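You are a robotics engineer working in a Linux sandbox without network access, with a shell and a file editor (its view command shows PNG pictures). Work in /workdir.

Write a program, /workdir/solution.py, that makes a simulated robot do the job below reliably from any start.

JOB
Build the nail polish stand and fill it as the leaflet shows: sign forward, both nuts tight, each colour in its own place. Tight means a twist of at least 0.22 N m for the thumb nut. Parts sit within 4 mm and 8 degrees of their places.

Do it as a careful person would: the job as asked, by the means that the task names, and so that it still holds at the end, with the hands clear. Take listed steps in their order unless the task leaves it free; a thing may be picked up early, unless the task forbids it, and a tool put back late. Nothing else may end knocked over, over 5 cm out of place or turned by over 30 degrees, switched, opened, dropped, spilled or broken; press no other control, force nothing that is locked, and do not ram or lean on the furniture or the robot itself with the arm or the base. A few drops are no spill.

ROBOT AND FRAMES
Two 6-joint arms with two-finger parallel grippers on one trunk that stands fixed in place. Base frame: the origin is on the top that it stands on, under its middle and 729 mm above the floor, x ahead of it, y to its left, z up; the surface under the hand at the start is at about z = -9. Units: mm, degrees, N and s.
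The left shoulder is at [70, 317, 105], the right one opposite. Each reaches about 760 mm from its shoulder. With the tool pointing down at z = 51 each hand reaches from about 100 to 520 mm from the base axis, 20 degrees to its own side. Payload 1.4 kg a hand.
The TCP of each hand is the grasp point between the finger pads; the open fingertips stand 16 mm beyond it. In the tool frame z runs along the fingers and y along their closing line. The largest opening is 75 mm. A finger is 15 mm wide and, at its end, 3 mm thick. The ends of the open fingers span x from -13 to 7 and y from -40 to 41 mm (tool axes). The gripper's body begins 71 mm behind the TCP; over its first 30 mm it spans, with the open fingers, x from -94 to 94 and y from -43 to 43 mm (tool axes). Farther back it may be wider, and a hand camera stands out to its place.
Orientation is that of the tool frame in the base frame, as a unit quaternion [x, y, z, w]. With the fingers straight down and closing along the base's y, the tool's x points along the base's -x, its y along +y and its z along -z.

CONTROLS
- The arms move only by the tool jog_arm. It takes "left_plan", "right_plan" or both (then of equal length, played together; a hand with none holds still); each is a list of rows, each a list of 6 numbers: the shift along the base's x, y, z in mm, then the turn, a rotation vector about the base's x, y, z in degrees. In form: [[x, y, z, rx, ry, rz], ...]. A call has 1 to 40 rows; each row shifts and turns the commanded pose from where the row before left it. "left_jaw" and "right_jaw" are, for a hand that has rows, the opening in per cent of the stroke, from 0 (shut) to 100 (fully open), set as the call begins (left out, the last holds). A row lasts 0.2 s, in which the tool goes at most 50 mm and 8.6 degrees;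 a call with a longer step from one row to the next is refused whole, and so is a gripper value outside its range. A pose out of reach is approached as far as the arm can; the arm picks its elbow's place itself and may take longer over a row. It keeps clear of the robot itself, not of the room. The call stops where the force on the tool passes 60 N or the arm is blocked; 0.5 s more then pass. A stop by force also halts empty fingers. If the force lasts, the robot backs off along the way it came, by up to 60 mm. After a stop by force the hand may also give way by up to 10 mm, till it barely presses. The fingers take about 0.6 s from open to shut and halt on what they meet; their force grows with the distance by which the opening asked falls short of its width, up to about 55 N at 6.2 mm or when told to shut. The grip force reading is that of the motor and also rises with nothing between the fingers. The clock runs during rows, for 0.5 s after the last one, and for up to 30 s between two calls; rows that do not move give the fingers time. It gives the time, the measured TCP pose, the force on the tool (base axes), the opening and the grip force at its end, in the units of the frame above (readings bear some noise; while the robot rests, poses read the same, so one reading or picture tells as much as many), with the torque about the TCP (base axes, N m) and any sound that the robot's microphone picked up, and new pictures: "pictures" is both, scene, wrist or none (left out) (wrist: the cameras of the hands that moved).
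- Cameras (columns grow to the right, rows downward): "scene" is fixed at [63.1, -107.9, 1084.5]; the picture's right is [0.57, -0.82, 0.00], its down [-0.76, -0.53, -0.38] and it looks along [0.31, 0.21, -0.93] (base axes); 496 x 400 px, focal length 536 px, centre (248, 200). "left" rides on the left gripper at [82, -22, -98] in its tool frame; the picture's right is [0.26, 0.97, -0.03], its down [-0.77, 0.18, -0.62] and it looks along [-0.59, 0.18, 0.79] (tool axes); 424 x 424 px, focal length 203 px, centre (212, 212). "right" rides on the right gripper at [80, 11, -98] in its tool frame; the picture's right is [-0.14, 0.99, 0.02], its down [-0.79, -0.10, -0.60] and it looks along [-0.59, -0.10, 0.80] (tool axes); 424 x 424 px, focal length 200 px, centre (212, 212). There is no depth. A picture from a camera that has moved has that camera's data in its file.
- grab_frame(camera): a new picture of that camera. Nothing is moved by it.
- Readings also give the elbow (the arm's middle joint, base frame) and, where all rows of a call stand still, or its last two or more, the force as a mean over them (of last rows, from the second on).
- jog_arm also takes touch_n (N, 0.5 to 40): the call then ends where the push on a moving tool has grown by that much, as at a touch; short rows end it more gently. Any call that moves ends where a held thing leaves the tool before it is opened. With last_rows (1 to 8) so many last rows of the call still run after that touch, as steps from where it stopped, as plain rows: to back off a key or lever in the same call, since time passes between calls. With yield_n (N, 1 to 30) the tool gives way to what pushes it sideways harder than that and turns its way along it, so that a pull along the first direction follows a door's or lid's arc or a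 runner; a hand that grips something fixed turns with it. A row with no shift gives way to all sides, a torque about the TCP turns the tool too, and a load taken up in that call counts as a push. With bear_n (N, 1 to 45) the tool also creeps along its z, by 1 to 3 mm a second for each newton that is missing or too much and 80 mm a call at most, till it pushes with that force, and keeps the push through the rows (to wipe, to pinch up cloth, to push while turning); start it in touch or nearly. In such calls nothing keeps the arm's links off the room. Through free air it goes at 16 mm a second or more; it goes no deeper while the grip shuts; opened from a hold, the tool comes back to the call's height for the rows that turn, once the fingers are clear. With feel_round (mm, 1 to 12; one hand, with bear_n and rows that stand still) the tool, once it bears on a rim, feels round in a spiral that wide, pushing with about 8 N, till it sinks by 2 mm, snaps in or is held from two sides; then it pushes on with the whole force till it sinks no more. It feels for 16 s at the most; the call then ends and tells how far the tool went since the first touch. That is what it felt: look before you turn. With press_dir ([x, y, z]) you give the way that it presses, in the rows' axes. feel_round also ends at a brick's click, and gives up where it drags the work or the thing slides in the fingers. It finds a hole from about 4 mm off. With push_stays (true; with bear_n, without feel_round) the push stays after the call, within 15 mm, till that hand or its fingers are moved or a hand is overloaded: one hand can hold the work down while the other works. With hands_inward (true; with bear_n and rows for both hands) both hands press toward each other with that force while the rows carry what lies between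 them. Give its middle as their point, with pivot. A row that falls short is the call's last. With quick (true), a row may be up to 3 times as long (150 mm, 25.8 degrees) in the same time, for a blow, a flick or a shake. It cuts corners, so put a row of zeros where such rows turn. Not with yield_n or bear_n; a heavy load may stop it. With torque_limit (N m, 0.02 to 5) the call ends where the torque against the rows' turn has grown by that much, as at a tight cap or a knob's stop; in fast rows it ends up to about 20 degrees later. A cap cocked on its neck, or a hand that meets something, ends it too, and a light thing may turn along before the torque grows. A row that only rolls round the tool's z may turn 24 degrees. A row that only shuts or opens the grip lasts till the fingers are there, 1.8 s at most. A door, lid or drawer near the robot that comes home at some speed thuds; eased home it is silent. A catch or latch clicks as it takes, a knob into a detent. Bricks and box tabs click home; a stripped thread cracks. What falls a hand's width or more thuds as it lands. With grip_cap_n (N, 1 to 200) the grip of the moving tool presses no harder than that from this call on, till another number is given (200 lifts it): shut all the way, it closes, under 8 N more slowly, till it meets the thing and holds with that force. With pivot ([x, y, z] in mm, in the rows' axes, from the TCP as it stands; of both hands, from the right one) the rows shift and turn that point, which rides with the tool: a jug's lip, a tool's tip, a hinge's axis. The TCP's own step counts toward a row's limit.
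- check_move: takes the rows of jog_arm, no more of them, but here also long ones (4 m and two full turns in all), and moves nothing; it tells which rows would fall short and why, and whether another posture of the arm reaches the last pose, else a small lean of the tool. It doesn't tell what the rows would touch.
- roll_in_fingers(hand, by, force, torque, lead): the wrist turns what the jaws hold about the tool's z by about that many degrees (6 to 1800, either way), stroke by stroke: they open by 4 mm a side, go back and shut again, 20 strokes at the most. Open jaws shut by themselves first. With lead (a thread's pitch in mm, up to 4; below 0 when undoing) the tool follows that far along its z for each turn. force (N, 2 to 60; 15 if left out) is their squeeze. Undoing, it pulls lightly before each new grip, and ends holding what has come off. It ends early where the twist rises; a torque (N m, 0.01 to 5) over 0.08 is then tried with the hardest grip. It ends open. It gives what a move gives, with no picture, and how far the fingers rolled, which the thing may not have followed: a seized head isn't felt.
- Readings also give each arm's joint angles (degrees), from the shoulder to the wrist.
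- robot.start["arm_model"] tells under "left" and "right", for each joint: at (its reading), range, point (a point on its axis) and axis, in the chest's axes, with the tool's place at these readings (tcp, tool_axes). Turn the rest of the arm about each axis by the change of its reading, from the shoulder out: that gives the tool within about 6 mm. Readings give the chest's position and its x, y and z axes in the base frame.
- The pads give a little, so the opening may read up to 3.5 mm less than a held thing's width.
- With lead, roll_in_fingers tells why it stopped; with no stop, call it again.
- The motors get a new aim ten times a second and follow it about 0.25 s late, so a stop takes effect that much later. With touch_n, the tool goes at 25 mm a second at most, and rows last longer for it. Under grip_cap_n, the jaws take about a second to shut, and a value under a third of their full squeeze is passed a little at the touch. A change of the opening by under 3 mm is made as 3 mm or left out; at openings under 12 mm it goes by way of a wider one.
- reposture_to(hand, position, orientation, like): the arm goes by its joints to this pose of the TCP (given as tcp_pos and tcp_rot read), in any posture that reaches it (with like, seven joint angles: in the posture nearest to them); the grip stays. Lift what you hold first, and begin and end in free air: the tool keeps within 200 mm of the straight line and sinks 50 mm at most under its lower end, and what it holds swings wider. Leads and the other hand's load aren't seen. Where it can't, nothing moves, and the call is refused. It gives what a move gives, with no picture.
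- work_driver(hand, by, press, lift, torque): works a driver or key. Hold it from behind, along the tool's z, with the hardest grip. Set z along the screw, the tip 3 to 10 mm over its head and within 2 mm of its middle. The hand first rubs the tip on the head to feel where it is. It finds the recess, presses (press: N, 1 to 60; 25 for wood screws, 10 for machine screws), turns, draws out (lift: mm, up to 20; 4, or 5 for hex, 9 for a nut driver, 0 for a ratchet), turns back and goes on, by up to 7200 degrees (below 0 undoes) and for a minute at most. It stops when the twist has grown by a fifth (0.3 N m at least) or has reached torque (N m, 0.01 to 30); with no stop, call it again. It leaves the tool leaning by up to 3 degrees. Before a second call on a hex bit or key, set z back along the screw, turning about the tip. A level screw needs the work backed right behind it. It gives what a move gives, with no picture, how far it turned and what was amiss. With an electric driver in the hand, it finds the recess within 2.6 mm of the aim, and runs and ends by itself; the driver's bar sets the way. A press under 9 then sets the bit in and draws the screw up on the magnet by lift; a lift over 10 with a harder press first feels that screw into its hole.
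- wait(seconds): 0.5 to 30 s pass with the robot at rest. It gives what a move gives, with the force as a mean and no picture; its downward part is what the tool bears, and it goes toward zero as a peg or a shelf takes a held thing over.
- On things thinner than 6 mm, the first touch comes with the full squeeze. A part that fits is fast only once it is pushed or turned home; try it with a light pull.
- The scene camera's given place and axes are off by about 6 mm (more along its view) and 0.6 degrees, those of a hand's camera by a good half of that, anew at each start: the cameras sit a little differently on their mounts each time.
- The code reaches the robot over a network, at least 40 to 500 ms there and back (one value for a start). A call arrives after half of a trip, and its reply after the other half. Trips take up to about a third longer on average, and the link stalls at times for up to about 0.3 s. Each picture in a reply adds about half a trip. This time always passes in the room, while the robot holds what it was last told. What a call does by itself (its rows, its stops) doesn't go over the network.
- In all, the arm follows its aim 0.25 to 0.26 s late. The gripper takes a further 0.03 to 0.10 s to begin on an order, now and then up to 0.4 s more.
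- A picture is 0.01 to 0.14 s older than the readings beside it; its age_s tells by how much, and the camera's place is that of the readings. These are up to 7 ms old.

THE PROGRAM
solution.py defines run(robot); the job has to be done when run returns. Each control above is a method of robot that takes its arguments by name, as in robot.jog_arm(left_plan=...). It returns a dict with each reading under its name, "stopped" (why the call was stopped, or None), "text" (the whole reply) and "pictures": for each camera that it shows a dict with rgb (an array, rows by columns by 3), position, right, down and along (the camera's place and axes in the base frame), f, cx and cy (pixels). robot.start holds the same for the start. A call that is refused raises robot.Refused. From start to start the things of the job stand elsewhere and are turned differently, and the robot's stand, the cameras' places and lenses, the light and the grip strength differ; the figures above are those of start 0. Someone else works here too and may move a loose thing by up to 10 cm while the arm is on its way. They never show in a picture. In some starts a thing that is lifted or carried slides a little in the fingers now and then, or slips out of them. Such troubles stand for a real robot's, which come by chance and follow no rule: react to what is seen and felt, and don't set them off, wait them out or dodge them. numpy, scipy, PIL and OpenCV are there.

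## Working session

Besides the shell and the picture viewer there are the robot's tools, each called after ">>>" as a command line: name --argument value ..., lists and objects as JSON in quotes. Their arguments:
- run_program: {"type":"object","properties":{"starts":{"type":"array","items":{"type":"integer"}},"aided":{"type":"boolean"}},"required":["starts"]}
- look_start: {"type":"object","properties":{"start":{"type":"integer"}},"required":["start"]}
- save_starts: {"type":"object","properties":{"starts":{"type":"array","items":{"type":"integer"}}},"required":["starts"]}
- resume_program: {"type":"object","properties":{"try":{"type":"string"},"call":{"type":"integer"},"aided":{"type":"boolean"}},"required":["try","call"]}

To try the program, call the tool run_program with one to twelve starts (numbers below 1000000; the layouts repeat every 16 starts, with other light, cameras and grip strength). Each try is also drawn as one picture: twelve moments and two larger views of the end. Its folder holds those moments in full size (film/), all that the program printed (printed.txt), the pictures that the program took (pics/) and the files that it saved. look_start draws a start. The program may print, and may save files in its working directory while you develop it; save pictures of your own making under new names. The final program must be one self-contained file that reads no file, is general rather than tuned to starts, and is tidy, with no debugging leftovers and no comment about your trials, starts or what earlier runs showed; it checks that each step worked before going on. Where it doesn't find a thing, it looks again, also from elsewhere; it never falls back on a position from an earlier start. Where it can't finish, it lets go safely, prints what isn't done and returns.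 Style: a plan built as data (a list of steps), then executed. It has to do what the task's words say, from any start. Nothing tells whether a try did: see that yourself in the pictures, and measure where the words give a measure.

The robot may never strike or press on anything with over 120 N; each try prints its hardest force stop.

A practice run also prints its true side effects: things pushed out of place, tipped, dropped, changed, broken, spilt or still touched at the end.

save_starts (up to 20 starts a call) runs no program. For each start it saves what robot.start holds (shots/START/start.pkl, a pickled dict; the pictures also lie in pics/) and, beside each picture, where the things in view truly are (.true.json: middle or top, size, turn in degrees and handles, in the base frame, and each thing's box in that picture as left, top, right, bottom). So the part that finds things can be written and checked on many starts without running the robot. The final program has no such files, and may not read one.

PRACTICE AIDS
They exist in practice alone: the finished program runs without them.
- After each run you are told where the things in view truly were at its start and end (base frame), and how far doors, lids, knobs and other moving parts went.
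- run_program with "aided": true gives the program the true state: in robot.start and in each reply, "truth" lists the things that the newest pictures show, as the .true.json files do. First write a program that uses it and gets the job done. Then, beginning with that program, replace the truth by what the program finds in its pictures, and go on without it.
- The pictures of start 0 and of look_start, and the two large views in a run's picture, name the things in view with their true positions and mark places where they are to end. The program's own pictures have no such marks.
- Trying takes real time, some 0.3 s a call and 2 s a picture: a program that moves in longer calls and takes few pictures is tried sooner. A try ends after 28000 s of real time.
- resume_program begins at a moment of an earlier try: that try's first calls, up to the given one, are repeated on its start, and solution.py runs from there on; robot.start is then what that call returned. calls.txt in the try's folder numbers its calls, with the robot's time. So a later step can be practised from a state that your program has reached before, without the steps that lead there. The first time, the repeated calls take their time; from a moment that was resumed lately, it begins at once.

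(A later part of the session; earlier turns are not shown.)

```bash
cd /workdir; ls; ls runs | tail -20; wc -l src/*.py; cat dev/final.py | head -80
```

```text
dev
pics
runs
shots
solution.py
src
src_030.tgz
src_034.tgz
src_035.tgz
src_037.tgz
src_038.tgz
start0
t1.py
v
035_start200
035_start205
035_start206
036_start205
037_start179
037_start183
037_start191
037_start206
038_start207
038_start208
038_start209
038_start210
038_start211
038_start213
038_start221
038_start222
038_start223
038_start224
038_start237
038_start238
   341 src/arms.py
   260 src/calib.py
    71 src/colours.py
   111 src/edges.py
   180 src/estimate.py
   129 src/find.py
   186 src/grasps.py
   157 src/hand.py
   618 src/job.py
   104 src/kin.py
    94 src/parts.py
   349 src/scene.py
   152 src/shape.py
  2752 total
# builds the tidy file: python dev/final.py [target]
import ast,re,sys,collections
text=''.join(open('/workdir/src/%s.py'%f).read() for f in 'kin calib shape edges estimate hand parts arms find colours scene grasps job'.split())
text=''.join(l for l in text.splitlines(True) if not l.rstrip().endswith('# DEV'))
open(sys.argv[1] if len(sys.argv)>1 else '/workdir/solution.py','w').write(text)
tree=ast.parse(text);words=collections.Counter(re.findall(r'\w+',text))
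loads={n.id for n in ast.walk(tree) if isinstance(n,ast.Name) and isinstance(n.ctx,ast.Load)}|{n.attr for n in ast.walk(tree) if isinstance(n,ast.Attribute) and isinstance(n.ctx,ast.Load)}
for n in ast.walk(tree):
    names=[n.name] if isinstance(n,(ast.FunctionDef,ast.ClassDef)) else [(a.asname or a.name) for a in n.names] if isinstance(n,(ast.Import,ast.ImportFrom)) else [n.attr] if isinstance(n,ast.Attribute) else [n.id] if isinstance(n,ast.Name) else []
    for x in names:
        if x not in loads and x not in('_','run','__init__'):print('unused',x,n.lineno)
    if isinstance(n,ast.FunctionDef):
        used={m.id for m in ast.walk(n) if isinstance(m,ast.Name) and isinstance(m.ctx,ast.Load)}
        for x in {m.id for m in ast.walk(n) if isinstance(m,ast.Name)}|{a.arg for a in n.args.args}:
            if x not in used and x not in('_','self'):print('unused local',x,'in',n.name)
import builtins
defined={n.id for n in ast.walk(tree) if isinstance(n,ast.Name) and isinstance(n.ctx,ast.Store)}|{n.name for n in ast.walk(tree) if isinstance(n,(ast.FunctionDef,ast.ClassDef,ast.ExceptHandler))}|{n.arg for n in ast.walk(tree) if isinstance(n,ast.arg)}|{n.asname or n.name for n in ast.walk(tree) if isinstance(n,ast.alias)}
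print('undefined',{n.id for n in ast.walk(tree) if isinstance(n,ast.Name)}-defined-set(dir(builtins)),'lines',text.count('\n'),'longest',max(map(len,text.splitlines())))
```

```bash
cd /workdir; cat dev/mk.sh; cat dev/e1.py; cat dev/prelude.py; cat dev/f1.py; cat dev/tw.py
```

```text
cd /workdir; (for f in kin calib shape edges estimate hand parts arms find colours scene grasps job; do cat src/$f.py; done; cat dev/prelude.py dev/$1) > solution.py; python -c "import solution"
RESUME=None
def run(robot):
    r=Rec(robot)
    try:
        w=restore('/workdir/runs/%s_start%s/ck/%d.pkl'%RESUME,r)[0] if RESUME else Worker(r)
        carry_out(r,w);checkpoint(w)
    except Exception: log(traceback.format_exc());print(traceback.format_exc()[-200:])


# ---- DEV prelude
import os, pickle, traceback
np.set_printoptions(precision=2, suppress=True, linewidth=220)
cv2.setNumThreads(1)
class Rec:
    calls = 0; t = 0; last = None
    def __init__(s, r):
        s.r = r; s.start = r.start; s.Refused = r.Refused
        for k in ('rp', 'tr', 'ck', 'ov'):
            b = '/tmp/bulk/%s/%s' % (os.path.basename(os.getcwd()), k)
            try:
                if not os.path.lexists(k): os.makedirs(b, exist_ok=True); os.symlink(b, k)
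            except OSError: pass
    def __getattr__(s, n):
        f = getattr(s.r, n)
        def g(**k):
            Rec.calls += 1; d = f(**k)
            if n == 'check_move':
                if 'short' in d['text']: log('   >> CHECK', d['text'][:260])
                return d
            Rec.t = d.get('time_s', Rec.t); Rec.last = d
            with open('replies.txt', 'a') as o: o.write('#%d %s %s\n%s\n' % (Rec.calls, n, {a: (len(b) if isinstance(b, list) else b) for a, b in k.items()}, d['text']))
            if d.get('pictures'):
                os.makedirs('rp', exist_ok=True); pickle.dump(d, open('rp/%d.pkl' % Rec.calls, 'wb'))
            extra = [l for l in d['text'].split('\n') if l.strip() and not l.startswith(('left_', 'right_', 'time_s', 'chest', 'left joints', 'right joints'))]
            extra = [l for l in extra if 'icture' not in l and 'rows' not in l[:40]] if not d.get('stopped') else extra
            if d.get('truth') and d.get('pictures'): log(repr(d['truth']), file='truth.txt')
            if extra: log('   >>', ' | '.join(extra)[:300])
            return d
        return g
def log(*a, file='log.txt'):
    with open(file, 'a') as o: print('%d %.0f' % (Rec.calls, Rec.t), *[('%.2f' % x if isinstance(x, float) else x) for x in a], file=o)
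def show(E, shots, s=2):
    os.makedirs('ov', exist_ok=True); ims = []
    for v in shots[:4]:
        v.refresh(); im = cv2.resize(v.rgb, None, fx=s, fy=s, interpolation=cv2.INTER_CUBIC)
        for t in E.things:
            m = E.match(v, t, 2)
            if not len(m.points): continue
            m.equations(t.pose_in(v), .6)
            for p, e in zip(m.pixels, m.miss): cv2.circle(im, tuple(np.round((p + .5) * s - .5).astype(int)), 1, (0, 255, 0) if abs(e) < .5 else (0, 80, 255) if abs(e) < 1 else (255, 0, 0), -1)
        ims.append(im[:640][::-1, ::-1, ::-1])
    if ims: cv2.imwrite('ov/%04d.jpg' % Rec.calls, np.hstack(ims), [1, 88])
class _P(pickle.Pickler):
    def persistent_id(s, o):
        if isinstance(o, Rec): return 'robot'
        if isinstance(o, (type, Shape)):
            for k, v in globals().items():
                if v is o and k[0].isupper() and k != 'Rotation': return k
def checkpoint(*state):
    os.makedirs('ck', exist_ok=True)
    with open('ck/%d.pkl' % Rec.calls, 'wb') as f: _P(f).dump((Rec.calls, state))
    log('CHECKPOINT cpu %.0f' % time.process_time())
def restore(path, robot=None):
    u = pickle.Unpickler(open(path, 'rb'))
    class U(pickle.Unpickler):
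        def persistent_load(s, k): return robot if k == 'robot' else globals()[k]
    Rec.calls, state = U(open(path, 'rb')).load()
    return state
def record(*state):
    os.makedirs('tr', exist_ok=True)
    with open('tr/%d.pkl' % Rec.calls, 'wb') as f: _P(f).dump((Rec.calls, state))
# leaflet panel and final stand of each start of a run
from lib import *
ims=[]
for d in sorted(glob.glob('/workdir/runs/%s*'%sys.argv[1]))[int(sys.argv[2]):int(sys.argv[3])]:
    r=d.split('/')[-1]
    if not os.path.exists(d+'/leaflet.txt'):continue
    L=[l for l in open(d+'/log.txt') if ' inspect ' in l]
    if not L:continue
    n=max(int(x.split('/')[-1][:-4]) for x in glob.glob(d+'/ck/*'));w=ck(r,n)[0];E=w.scene
    k=int(open(d+'/leaflet.txt').readlines()[-1].split()[0]);R=rp(r,k);v=Shot(R,list(R['pictures'])[0],E.calibration)
    A,B=np.meshgrid(np.linspace(45,-60,250),np.linspace(60,-24,200));P=apply(E.bench@LEAFLET_POSE,np.dstack([0*A,A,B]))
    a=sample(v.rgb,v.project(P)).copy()
    E,S,t,_=tr(r,int(L[-1].split()[0]));v=min(S,key=lambda v:unit(v.camera[:3,3]-E.base.T[:3,3])@E.base.T[:3,0])
    p=apply(E.base.T,(0,0,100));z=unit(p-v.camera[:3,3]);x=unit(cross(z,EZ));y=cross(x,z)
    A,B=np.meshgrid(np.linspace(-130,130,250),np.linspace(104,-104,200));b=sample(v.rgb,v.project(p+A[...,None]*x+B[...,None]*y))
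    cv2.putText(a,r[9:],(2,14),0,.5,(255,0,0));ims.append(np.hstack([a,b]))
tile(ims,3,'/workdir/v/a.png')
import sys,re
for r in sys.argv[1:]:
    out='';ts=[]
    def flush():
        global out,ts
        if ts: out+=('T[%d:%s y%.1f]'%(float(ts[0][3]),' '.join('%d'%round(100*float(t[4])) for t in ts),float(ts[-1][5])) if max(float(t[4]) for t in ts)>.1 else 't%d'%len(ts))+' '
        ts=[]
    for l in open('/workdir/runs/%s/log.txt'%r.replace('_','_start')):
        w=l.split()
        if len(w)<3: continue
        if w[2]=='twist': ts.append(w)
        elif w[2]=='stroke': flush();out+='\n%s %s %s: '%(r,w[0],' '.join(w[3:]))
        elif w[2]=='idle': flush();out+='%d '%round(100*float(w[3]))
        elif w[2]=='nut': flush();out+='(z%.1f) '%float(w[-1].strip(']') or w[-2])
        elif w[2]=='>>' and 'stopped' in l and out and 'blocked' not in l: flush();out+='S%s%s '%(re.findall(r'row (\d+)',l)[0],'' if 'torque' in l else '?')
    flush();print(out)
```

```bash
cd /workdir; python dev/final.py /tmp/final.py; wc /tmp/final.py; sed -n 1,520p /tmp/final.py
```

```text
undefined set() lines 2713 longest 136
  2713  17115 139992 /tmp/final.py
import collections
import contextlib
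import functools
import itertools
import math

import cv2
import numpy as np
from scipy import linalg, ndimage, optimize, sparse, spatial
from scipy.spatial.transform import Rotation

# ---------------------------------------------------------------- poses

EX, EY, EZ = np.eye(3)


def rot(vector):
    """Rotation matrix of a rotation vector given in degrees."""
    return cv2.Rodrigues(np.radians(np.asarray(vector, float)))[0]


def rotvec(matrix):
    """Rotation vector, in degrees, of a rotation matrix or a pose."""
    return Rotation.from_matrix(matrix[:3, :3]).as_rotvec(degrees=True)


def pose(position=(0, 0, 0), rotation=None):
    result = np.eye(4)
    result[:3, 3] = position
    if rotation is not None:
        result[:3, :3] = rotation
    return result


def inv(T):
    return pose(-T[:3, :3].T @ T[:3, 3], T[:3, :3].T)


def apply(T, points):
    return np.asarray(points, float) @ T[:3, :3].T + T[:3, 3]


def shifted(T, shift):
    return pose(T[:3, 3] + shift, T[:3, :3])


def unit(vector):
    return np.asarray(vector, float) / max(np.linalg.norm(vector), 1e-12)


def wrap(angle, period=360.0):
    return (angle + period / 2) % period - period / 2


def yaw_of(T):
    return math.degrees(math.atan2(T[1, 0] - T[0, 1], T[0, 0] + T[1, 1]))


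def hand_turn(yaw, lean=0.0, roll=0.0):
    """Tool axes: fingers down, leaning away from the camera by lean, then turned by yaw."""
    return rot(EZ * yaw) @ rot(EX * roll) @ rot(-EY * lean) @ np.diag([-1.0, 1.0, -1.0])


# ---------------------------------------------------------------- arm kinematics

ARM_FOOT = {"left": np.array([60.0, 300.0, 105.0]), "right": np.array([60.0, -300.0, 105.0])}
JOINT_SIGN = {"left": np.array([-1, 1, 1, 1, 1, 1.0]), "right": np.array([1, 1, 1, 1, -1, -1.0])}
JOINT_ZERO = np.array([0, 0, 90, 90, 90, 0.0])
JOINT_LOW = np.array([-148, -88, -88, -178, -88, -118.0])
JOINT_HIGH = np.array([148, 118, 85, -2, 88, 118.0])
JOINT_AXES = (EZ, EY, EY, EY, EX, EZ)
LINKS = np.array([[20, 0, 0], [0, 0, 264], [245, 0, 60], [0, 0, -74], [0, 0, 0], [-44, 0, -166.3]])


def chain(side, q):
    """Poses of the six links, each at its joint, and of the tool."""
    T, frames = pose(ARM_FOOT[side]), []
    for angle, axis, link in zip(q, JOINT_AXES, LINKS):
        T = T @ pose(rotation=rot(axis * angle))
        frames.append(T)
        T = T @ pose(link)
    return frames + [T @ pose(rotation=hand_turn(0))]


def joints_for(side, T):
    """Joint angles for a tool pose, and how much farther the arm could stretch."""
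    R = T[:3, :3] @ np.diag([-1.0, 1.0, -1.0])
    wrist = T[:3, 3] - R @ LINKS[5] - ARM_FOOT[side]
    swing = math.atan2(wrist[1], wrist[0])
    M = rot(-EZ * math.degrees(swing)) @ R
    pitch = math.atan2(M[0, 2], M[2, 2])
    q5 = math.asin(max(-1.0, min(1.0, -M[1, 2])))
    q6 = math.atan2(M[1, 0], M[1, 1])
    out = math.hypot(wrist[0], wrist[1]) + 74 * math.sin(pitch) - 20
    up = wrist[2] + 74 * math.cos(pitch)
    upper, fore, span = 264.0, math.hypot(245, 60), math.hypot(out, up)
    spare = upper + fore - 6 - span
    span = max(30.0, min(span, upper + fore - 0.01))
    q2 = math.atan2(out, up) - math.acos((upper ** 2 + span ** 2 - fore ** 2) / (2 * upper * span))
    bend = math.acos((span ** 2 - upper ** 2 - fore ** 2) / (2 * upper * fore))
    q3 = bend - math.atan2(245, 60)
    q = np.degrees([swing, q2, q3, pitch - q2 - q3, q5, q6])
    return q, spare


# ---------------------------------------------------------------- where the hands truly are

SIDES = ("left", "right")
OTHER = {"left": "right", "right": "left"}
LINK_MASSES = ((1, (0, 0, 130), 1.47), (2, (120, 0, 55), 0.98), (3, (55, 0, -60), 0.47),
               (4, (0, 0, -35), 0.4), (5, (0, 0, -90), 0.6))
READING_WEIGHTS = np.array([0.25, 0.25, 0.25, 0.7, 0.7, 0.7])
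# The joint errors that the calibration leaves, and the share of them that outlasts a small move.
SLACK_SIGMA = np.array([0.3, 0.2, 0.15, 0.17, 0.18, 0.2])
SLACK_KEPT = np.array([0.85, 0.95, 0.95, 0.9, 0.7, 0.6])
# Each degree by which the wrist's pitch reads wrong comes with this shift of the hand, as far as
# all joints together can make it within so many degrees.
WRIST_SHIFT, WRIST_SHIFT_LIMIT = np.array([3.67, 0, -0.77]), 10.0


def cross(a, b):
    a, b = np.asarray(a, float), np.asarray(b, float)
    return a[..., [1, 2, 0]] * b[..., [2, 0, 1]] - a[..., [2, 0, 1]] * b[..., [1, 2, 0]]


def nudged(T, step):
    """A pose shifted and turned about its own origin."""
    return pose(T[:3, 3] + step[:3], rot(step[3:]) @ T[:3, :3])


def difference(A, B):
    """The step that takes pose B to pose A."""
    return np.r_[A[:3, 3] - B[:3, 3], rotvec(A[:3, :3] @ B[:3, :3].T)]


def twists(centre, axes=np.eye(3)):
    """Twists about the base origin (columns) of shifts along the axes and turns about centre."""
    J = np.zeros((6, 6))
    J[:3, :3] = axes
    J[3:, 3:] = np.radians(axes)
    J[:3, 3:] = cross(centre, J[3:, 3:].T).T
    return J


def joint_twists(frames):
    """Twists about the base origin (columns) of a degree's turn of each joint."""
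    axes = np.array([frame[:3, :3] @ axis for frame, axis in zip(frames, JOINT_AXES)])
    return np.radians(np.vstack([cross([frame[:3, 3] for frame in frames[:6]], axes).T, axes.T]))


def read_pose(reply, side):
    return pose(reply[side + "_tcp_pos"], Rotation.from_quat(reply[side + "_tcp_rot"]).as_matrix())


def read_joints(reply, side):
    """The joint angles that best agree with their own readings and with the tool's."""
    q = (np.delete(reply[side + "_joint angles"], 2) - JOINT_ZERO) * JOINT_SIGN[side]
    T = chain(side, q)[-1]
    J = np.array([difference(chain(side, q + turn)[-1], T) for turn in np.eye(6)]).T * READING_WEIGHTS[:, None]
    return q + np.linalg.solve(J.T @ J + np.eye(6), J.T @ (difference(read_pose(reply, side), T) * READING_WEIGHTS))


def camera_pose(picture):
    U, _, V = np.linalg.svd(np.array([picture["right"], picture["down"], picture["along"]], float).T)
    return pose(picture["position"], U @ V)


class Calibration:
    """An arm's errors: joint zeros, sag and play under its own weight, its foot and its camera's mount."""

    SIGMA = np.array([1.0, 1.0, 1.0, 2.5, 2.5, 2.5, 0.03, 0.04, 0.15, 0.25, 0.12, 0.12, 0.12, 0.08,
                      10, 10, 10, 0.3, 0.3, 0.1, 3, 3, 3, 0.25, 0.25, 0.25])

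    def __init__(self, side, start):
        self.side = side
        self.joint = np.r_[np.zeros(6), 0.055, 0.06, 0.38, 0.45, 0.15, 0.15, 0.15, 0.07]
        self.foot = pose(ARM_FOOT[side])
        self.mount = inv(read_pose(start, side)) @ camera_pose(start["pictures"][side])
        self.slack = np.zeros(6)

    def step(self, change):
        self.joint = self.joint + change[:14]
        self.foot = nudged(self.foot, change[14:20])
        self.mount = nudged(self.mount, change[20:])

    def _errors(self, q):
        """The joints' errors (rows) that each of the joint terms (columns) gives at these readings."""
        frames = chain(self.side, q)
        screws = joint_twists(frames)
        torque = np.zeros(6)
        for link, centre, mass in LINK_MASSES:
            weight = -0.00981 * mass * EZ
            torque[:link + 1] += np.degrees(np.r_[weight, cross(apply(frames[link], centre), weight)] @ screws[:, :link + 1])
        errors = np.hstack([np.eye(6), np.diag(torque)[:, 1:5], np.diag(np.tanh(torque / 0.1))[:, 1:5]])
        shift = np.linalg.solve(screws, np.r_[WRIST_SHIFT, 0, 0, 0])
        errors[:, 3] += shift / max(1, np.linalg.norm(shift * self.joint[3]) / WRIST_SHIFT_LIMIT)
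        return errors

    def tool(self, q, slack=None):
        """The true tool pose at these joint readings, and its twists by the joint, foot and slack terms."""
        errors = self._errors(q)
        frames = self._frames(q + errors @ self.joint + (self.slack if slack is None else slack))
        screws = joint_twists(frames)
        return frames[-1], np.hstack([screws @ errors, twists(self.foot[:3, 3]), screws])

    def _frames(self, angles):
        return self.foot @ pose(-ARM_FOOT[self.side]) @ np.array(chain(self.side, angles))

    def frames(self, q):
        """The true poses of the links and of the tool."""
        return self._frames(q + self._errors(q) @ self.joint)

    def roughly_for(self, T):
        """About the joint readings at which the tool has this pose, and their margin to the limits."""
        T = pose(ARM_FOOT[self.side]) @ inv(self.foot) @ T
        angles, spare = joints_for(self.side, shifted(T, -WRIST_SHIFT * self.joint[3]))
        q = angles - self.joint[:6]
        return q, min(spare, joints_for(self.side, T)[1] + 2, (q - JOINT_LOW).min(), (JOINT_HIGH - q).min())

    def readings_for(self, T):
        """The joint readings at which the tool truly has this pose."""
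        aim = T
        for _ in range(12):
            q = self.roughly_for(aim)[0]
            miss = difference(T, self.tool(q, self.slack * SLACK_KEPT)[0])
            if np.abs(miss).max() < 0.03:
                break
            aim = nudged(aim, miss)
        return q


class Shot:
    """A hand camera's picture with the readings of both arms."""

    def __init__(self, reply, side, calibrations):
        picture = reply["pictures"][side]
        self.side, self.calibrations = side, calibrations
        self.rgb = np.ascontiguousarray(picture["rgb"], np.uint8)
        self.f = float(picture["f"])
        self.centre = np.array([picture["cx"], picture["cy"]]) - 0.5
        self.q = {s: read_joints(reply, s) for s in SIDES}
        self.width = {s: reply[s + "_width"] for s in SIDES}
        self.slack = {s: calibrations[s].slack for s in SIDES}
        self.maps = {}
        self.refresh()

    def refresh(self, sides=SIDES):
        self.tool = getattr(self, "tool", {})
        self.tool.update({s: self.calibrations[s].tool(self.q[s], self.slack[s]) for s in sides})
        self.camera = self.tool[self.side][0] @ self.calibrations[self.side].mount

    def project(self, points):
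        local = (np.asarray(points, float) - self.camera[:3, 3]) @ self.camera[:3, :3]
        return local[..., :2] / np.maximum(local[..., 2:], 1e-3) * self.f + self.centre

    def rays(self, pixels):
        flat = (np.asarray(pixels, float) - self.centre) / self.f
        return np.concatenate([flat, np.ones_like(flat[..., :1])], -1) @ self.camera[:3, :3].T

    def inside(self, pixels, border=3):
        return ((pixels >= border) & (pixels <= np.array(self.rgb.shape[1::-1]) - 1 - border)).all(-1)


def feature_tracks(shots, features, tolerance):
    """Rows (shot, track, x, y) of picture features that several shots show."""
    parent = {}

    def root(key):
        while parent.setdefault(key, key) != key:
            key = parent[key]
        return key

    rays = [shot.rays(pixels) for shot, (pixels, _) in zip(shots, features)]
    rays = [(r / np.linalg.norm(r, axis=1, keepdims=True)).astype(np.float32) for r in rays]
    flat = [(pixels - shot.centre) / shot.f for shot, (pixels, _) in zip(shots, features)]
    for i, a in enumerate(shots):
        for j, b in enumerate(shots[:i]):
            if a.camera[:3, 2] @ b.camera[:3, 2] < 0.1 or min(len(flat[i]), len(flat[j])) < 10:
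                continue
            normal = cross(unit(a.camera[:3, 3] - b.camera[:3, 3]), rays[i]).astype(np.float32)
            alike = (features[i][1] @ features[j][1].T) * (np.abs(normal @ rays[j].T) < tolerance)
            own, other, best = np.arange(len(alike)), alike.argmax(1), alike.max(1)
            mutual = alike.argmax(0)[other] == own
            alike[own, other] = 0
            own = own[mutual & (best > 0.9) & (1 - best < 0.6 * (1 - alike.max(1)))]
            if tolerance > 0.05:
                if len(own) < 14:
                    continue
                matrix, kept = cv2.findEssentialMat(flat[i][own], flat[j][other[own]], np.eye(3),
                                                    cv2.USAC_MAGSAC, 0.99, 0.004)
                if matrix is None or kept.sum() < 12:
                    continue
                own = own[kept[:, 0] > 0]
            for k in own:
                parent[root((i, k))] = root((j, other[k]))
    groups = {}
    for key in list(parent):
        groups.setdefault(root(key), []).append(key)
    groups = [g for g in groups.values() if len({i for i, _ in g}) == len(g)]
    return np.array([(i, n, *flat[i][k]) for n, g in enumerate(groups) for i, k in g]).reshape(-1, 4)


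class Bundle:
    """Feature tracks as evidence on the poses of the cameras that saw them."""

    def __init__(self, shots, tracks):
        self.shots = shots
        self.shot, self.point, self.seen = tracks[:, 0].astype(int), tracks[:, 1].astype(int), tracks[:, 2:]
        first = np.unique(self.point, return_index=True)[1]
        self.anchor = self.shot[first][self.point]
        self.place = np.c_[self.seen[first], np.full(len(first), 0.3)]
        self.f = np.array([s.f for s in shots])[self.shot]
        self.error = np.zeros(len(tracks))

    def _linearise(self):
        cameras = np.array([s.camera for s in self.shots])
        R, B = cameras[self.shot, :3, :3], cameras[self.anchor, :3, :3]
        offset = (cameras[self.anchor, :3, 3] - cameras[self.shot, :3, 3]) / 300
        place = self.place[self.point]
        ray = np.einsum("nij,nj->ni", B[:, :, :2], place[:, :2]) + B[:, :, 2] + offset * place[:, 2:]
        local = np.einsum("nji,nj->ni", R, ray)
        depth = np.maximum(local[:, 2:], 0.05)
        miss = (local[:, :2] / depth - self.seen) * self.f[:, None]
        D = R.transpose(0, 2, 1)[:, :2] - (local[:, :2] / depth)[:, :, None] * R[:, None, :, 2]
        D = D * (self.f / depth[:, 0])[:, None, None]
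        by_point = D @ np.concatenate([B[:, :, :2], offset[:, :, None]], 2)
        nearness = place[:, 2:] / 300
        by_camera = np.concatenate([-D * nearness[:, None],
                                    cross(D, (ray + cameras[self.shot, :3, 3] * nearness)[:, None])], 2)
        return miss, by_point, by_camera

    def equations(self, scale):
        """Normal equations in the cameras' twists, with the points solved for and taken out."""
        count, views = len(self.place), len(self.shots)

        def total(index, size, terms):
            out = np.zeros((size,) + terms.shape[1:])
            np.add.at(out, index, terms)
            return out

        for reach in (30, 3, 1):
            miss, by_point, by_camera = self._linearise()
            self.error = np.linalg.norm(miss, axis=1)
            weight = (1 / (1 + (self.error / scale / reach) ** 2) / (1.5 * scale))[:, None, None] ** 2
            point_t = weight * by_point.transpose(0, 2, 1)
            inverse = np.linalg.inv(total(self.point, count, point_t @ by_point) + 0.1 * np.eye(3))
            slope = total(self.point, count, point_t @ miss[:, :, None])
            self.place -= (inverse @ slope)[:, :, 0]
        camera_t = weight * by_camera.transpose(0, 2, 1)
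        mixed = np.zeros((views, count, 6, 3))
        mixed[self.shot, self.point] = camera_t @ by_point
        reduced = (mixed @ inverse).transpose(0, 2, 1, 3).reshape(views * 6, -1)
        H = linalg.block_diag(*total(self.shot, views, camera_t @ by_camera))
        g = total(self.shot, views, camera_t @ miss[:, :, None]).ravel()
        return H - reduced @ mixed.transpose(0, 2, 1, 3).reshape(views * 6, -1).T, g - reduced @ slope.ravel()

    def points(self):
        """The well-fitting tracked points that are near."""
        first = np.unique(self.point, return_index=True)[1]
        good = (np.bincount(self.point, self.error < 0.7) >= 3) & (self.place[:, 2] > 0.3)
        cameras = np.array([s.camera for s in self.shots])[self.anchor[first][good]]
        local = np.c_[self.place[good, :2], np.ones(good.sum())] * 300 / self.place[good, 2:]
        return np.einsum("nij,nj->ni", cameras[:, :3, :3], local) + cameras[:, :3, 3]


# ---------------------------------------------------------------- shapes

class Shape:
    """A rigid thing: solids for collisions and hiding, and edges to be found in pictures.

    An edge sample holds its point, its tangent, the normals and widths of the two faces
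    that meet there, and the length of edge that it stands for.
    """

    def __init__(self, colour):
        self.colour = colour
        self.solids = np.zeros((0, 7))
        self.edges = np.zeros((0, 15))
        self.flanks = np.zeros((0, 5))
        self.body = np.zeros((0, 3))

    def solid(self, low, high, is_round=False):
        low, high = np.array(low, float), np.array(high, float)
        self.solids = np.vstack([self.solids, np.r_[(low + high) / 2, np.abs(high - low) / 2, is_round]])
        low, high = (self.solids[:, :3] - self.solids[:, 3:6]).min(0), (self.solids[:, :3] + self.solids[:, 3:6]).max(0)
        self.centre, self.half, self.radius = (low + high) / 2, (high - low) / 2, np.linalg.norm(high - low) / 2
        return self

    def line(self, a, b, first, second, widths=(50, 50), step=2.5):
        a, b = np.array(a, float), np.array(b, float)
        length = np.linalg.norm(b - a)
        count = max(1, int((length - 1) / (step if length < 60 else 1.6 * step)))
        along = (np.arange(count) + 1) / (count + 1)
        rest = np.r_[unit(b - a), first, second, widths, length / (count + 1)]
        self.edges = np.vstack([self.edges, np.c_[a + along[:, None] * (b - a), np.tile(rest, (count, 1))]])

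    def outline(self, corners, normal, depth, face=50, hole=False, step=2.5):
        """The rim of a flat face, its corners counterclockwise about normal."""
        corners = np.array(corners, float)
        for a, b in zip(corners, np.roll(corners, -1, 0)):
            wall = unit(cross(b - a, normal)) * (-1 if hole else 1)
            self.line(a, b, normal, wall if depth else normal, (face, depth or face), step)

    def rectangle(self, x, y, half_x, half_y, z, depth, **options):
        signs = ((-1, -1), (1, -1), (1, 1), (-1, 1))
        self.outline([(x + i * half_x, y + j * half_y, z) for i, j in signs], EZ, depth, **options)

    def prism(self, corners, normal, depth, face=50, step=2.5):
        """All edges of a flat face drawn out backwards by depth."""
        corners = np.array(corners, float)
        self.outline(corners, normal, depth, face, step=step)
        self.outline(corners[::-1] - depth * normal, -normal, depth, face, step=step)
        for a, b, c in zip(np.roll(corners, 1, 0), corners, np.roll(corners, -1, 0)):
            if cross(b - a, c - b) @ normal > 0:
                self.line(b, b - depth * normal, unit(cross(b - a, normal)), unit(cross(c - b, normal)),
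                          (np.linalg.norm(b - a), np.linalg.norm(c - b)), step)

    def box(self, low, high, face=None, step=2.5):
        (x0, y0, z0), (x1, y1, z1) = low, high
        self.prism([(x0, y0, z1), (x1, y0, z1), (x1, y1, z1), (x0, y1, z1)], EZ, z1 - z0,
                   face or min(x1 - x0, y1 - y0), step)
        return self.solid(low, high)

    def taper(self, x, low, high):
        """The four rising edges of a block between two cuts (half x, half y, z)."""
        slope = np.subtract(low, high)[:2] / (high[2] - low[2])
        for i, j in itertools.product((-1, 1), repeat=2):
            self.line(*((x + i * a, j * b, z) for a, b, z in (low, high)), unit((i, 0, slope[0])), unit((0, j, slope[1])),
                      (2 * low[1], 2 * low[0]))

    def ring(self, centre, radius, normal, depth, hole=False):
        count = int(max(12, radius * 2.4))
        for angle in np.arange(count) * 2 * math.pi / count:
            out = np.array([math.cos(angle), math.sin(angle), 0])
            self.edges = np.vstack([self.edges, np.r_[centre + radius * out, cross(EZ, out), normal,
                                                      -out if hole else out, 2 * radius, depth, 6.3 * radius / count]])

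    def flank(self, x, y, low, high):
        """The outline of an upright round wall between two (radius, z) pairs."""
        count = max(2, int((high[1] - low[1]) / 2))
        for t in (np.arange(count) + 0.5) / count:
            radius, z = np.array(low) * (1 - t) + np.array(high) * t
            self.flanks = np.vstack([self.flanks, (x, y, z, radius, (high[1] - low[1]) / count)])

    def lathe(self, profile):
        """A bulging round body from (radius, z) pairs."""
        angles = np.radians(np.arange(0, 360, 7.5))
        self.body = np.vstack([np.c_[radius * np.cos(angles), radius * np.sin(angles), 0 * angles + z] for radius, z in profile])

    def post(self, x, y, radius, z0, z1):
        return self.solid((x - radius, y - radius, z0), (x + radius, y + radius, z1), True)

    def balls(self):
        """Balls (x, y, z, radius) that stand for the shape."""
        return np.vstack([self.edges[::2, :4] * (1, 1, 1, 0), self.flanks[::2, :4] * (1, 1, 1, 0.5), self.body[::4] @ np.eye(3, 4)])

    def lowest(self, T):
        """The height of the shape's lowest point at a pose."""
        return apply(T, np.vstack([self.edges[:, :3], self.body]))[:, 2].min()

    def _body_outline(self, eye, step=2.0):
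        rays = eye - self.body
        toward = unit(rays.mean(0))
        across = unit(cross(toward, (0.01, 0, 1)))
        flat = rays @ np.c_[across, cross(toward, across)] / (rays @ toward)[:, None] * (rays @ toward).mean()
        loop = cv2.convexHull(flat.astype(np.float32), returnPoints=False)[:, 0]
        loop = np.r_[loop, loop[0]]
        gone = np.r_[0, np.cumsum(np.linalg.norm(np.diff(flat[loop], axis=0), axis=1))]
        points = np.array([np.interp(np.arange(0, gone[-1] - step / 2, step), gone, axis) for axis in self.body[loop].T]).T
        out = cross(np.roll(points, -1, 0) - np.roll(points, 1, 0), toward)
        out /= np.linalg.norm(out, axis=1, keepdims=True)
        return np.c_[points, cross(toward, out), out + toward / 2, out - toward / 2, np.tile((50, 50, step), (len(out), 1))]

    def glossy(self, points):
        """Which edge points lie on the flanks of the round body, where it mirrors what is behind it."""
        return np.hypot(points[:, 0], points[:, 1]) > 0.98 * (self.body[:, 0].max() if len(self.body) else np.inf)

    def edges_from(self, eye):
        """All edge samples for an eye given in the shape's frame."""
        rows = [self.edges]
        if len(self.body) and np.linalg.norm(eye - self.centre) > 1.2 * self.radius:
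            rows.append(self._body_outline(eye))
        toward = (eye - self.flanks[:, :3]) * (1, 1, 0)
        distance = np.maximum(np.linalg.norm(toward, axis=1, keepdims=True), 1e-6)
        toward, radius = toward / distance, self.flanks[:, 3:4]
        near = np.minimum(radius / distance, 1)
        for way in (-1, 1):
            out = near * toward + way * np.sqrt(1 - near ** 2) * cross(EZ, toward)
            ones = np.ones_like(radius)
            rows.append(np.hstack([self.flanks[:, :3] + radius * out, ones * EZ, out + toward / 2, out - toward / 2,
                                   ones * (50, 50), self.flanks[:, 4:]])[near[:, 0] < 0.7])
        return np.vstack(rows)

    def hides(self, eye, points, shrink=0.25):
        """Whether a solid lies between the eye and each point, all in the shape's frame."""
        start = (eye - self.solids[:, :3])[:, None]
        half = self.solids[:, None, 3:6] - shrink
        ray = (points - eye + 1e-9)[None]
        near, far = -start / ray - half / np.abs(ray), -start / ray + half / np.abs(ray)
        for k in np.flatnonzero(self.solids[:, 6]):
            square = (ray[0, :, :2] ** 2).sum(1)
            middle = -(ray[0, :, :2] @ start[k, 0, :2]) / square
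            room = middle ** 2 - (start[k, 0, :2] @ start[k, 0, :2] - half[k, 0, 0] ** 2) / square
            room = np.sign(room) * np.sqrt(np.abs(room))
            near[k, :, :2], far[k, :, :2] = (middle - room)[:, None], (middle + room)[:, None]
        return (np.maximum(near.max(2), 0) < np.minimum(far.min(2), 1)).any(0)

    def distance(self, points):
        """Signed distance from each point, given in the shape's frame."""
        offset = np.abs(points[None] - self.solids[:, None, :3])
        for k in np.flatnonzero(self.solids[:, 6]):
            offset[k, :, 0], offset[k, :, 1] = np.hypot(offset[k, :, 0], offset[k, :, 1]), -99
        offset -= self.solids[:, None, 3:6]
        outside = np.maximum(offset, 0)
        return (np.sqrt(np.einsum("kni,kni->kn", outside, outside)) + np.minimum(offset.max(2), 0)).min(0)


# ---------------------------------------------------------------- edges in pictures

SWELLS = np.array([-0.5, -0.25, 0, 0.25])
```

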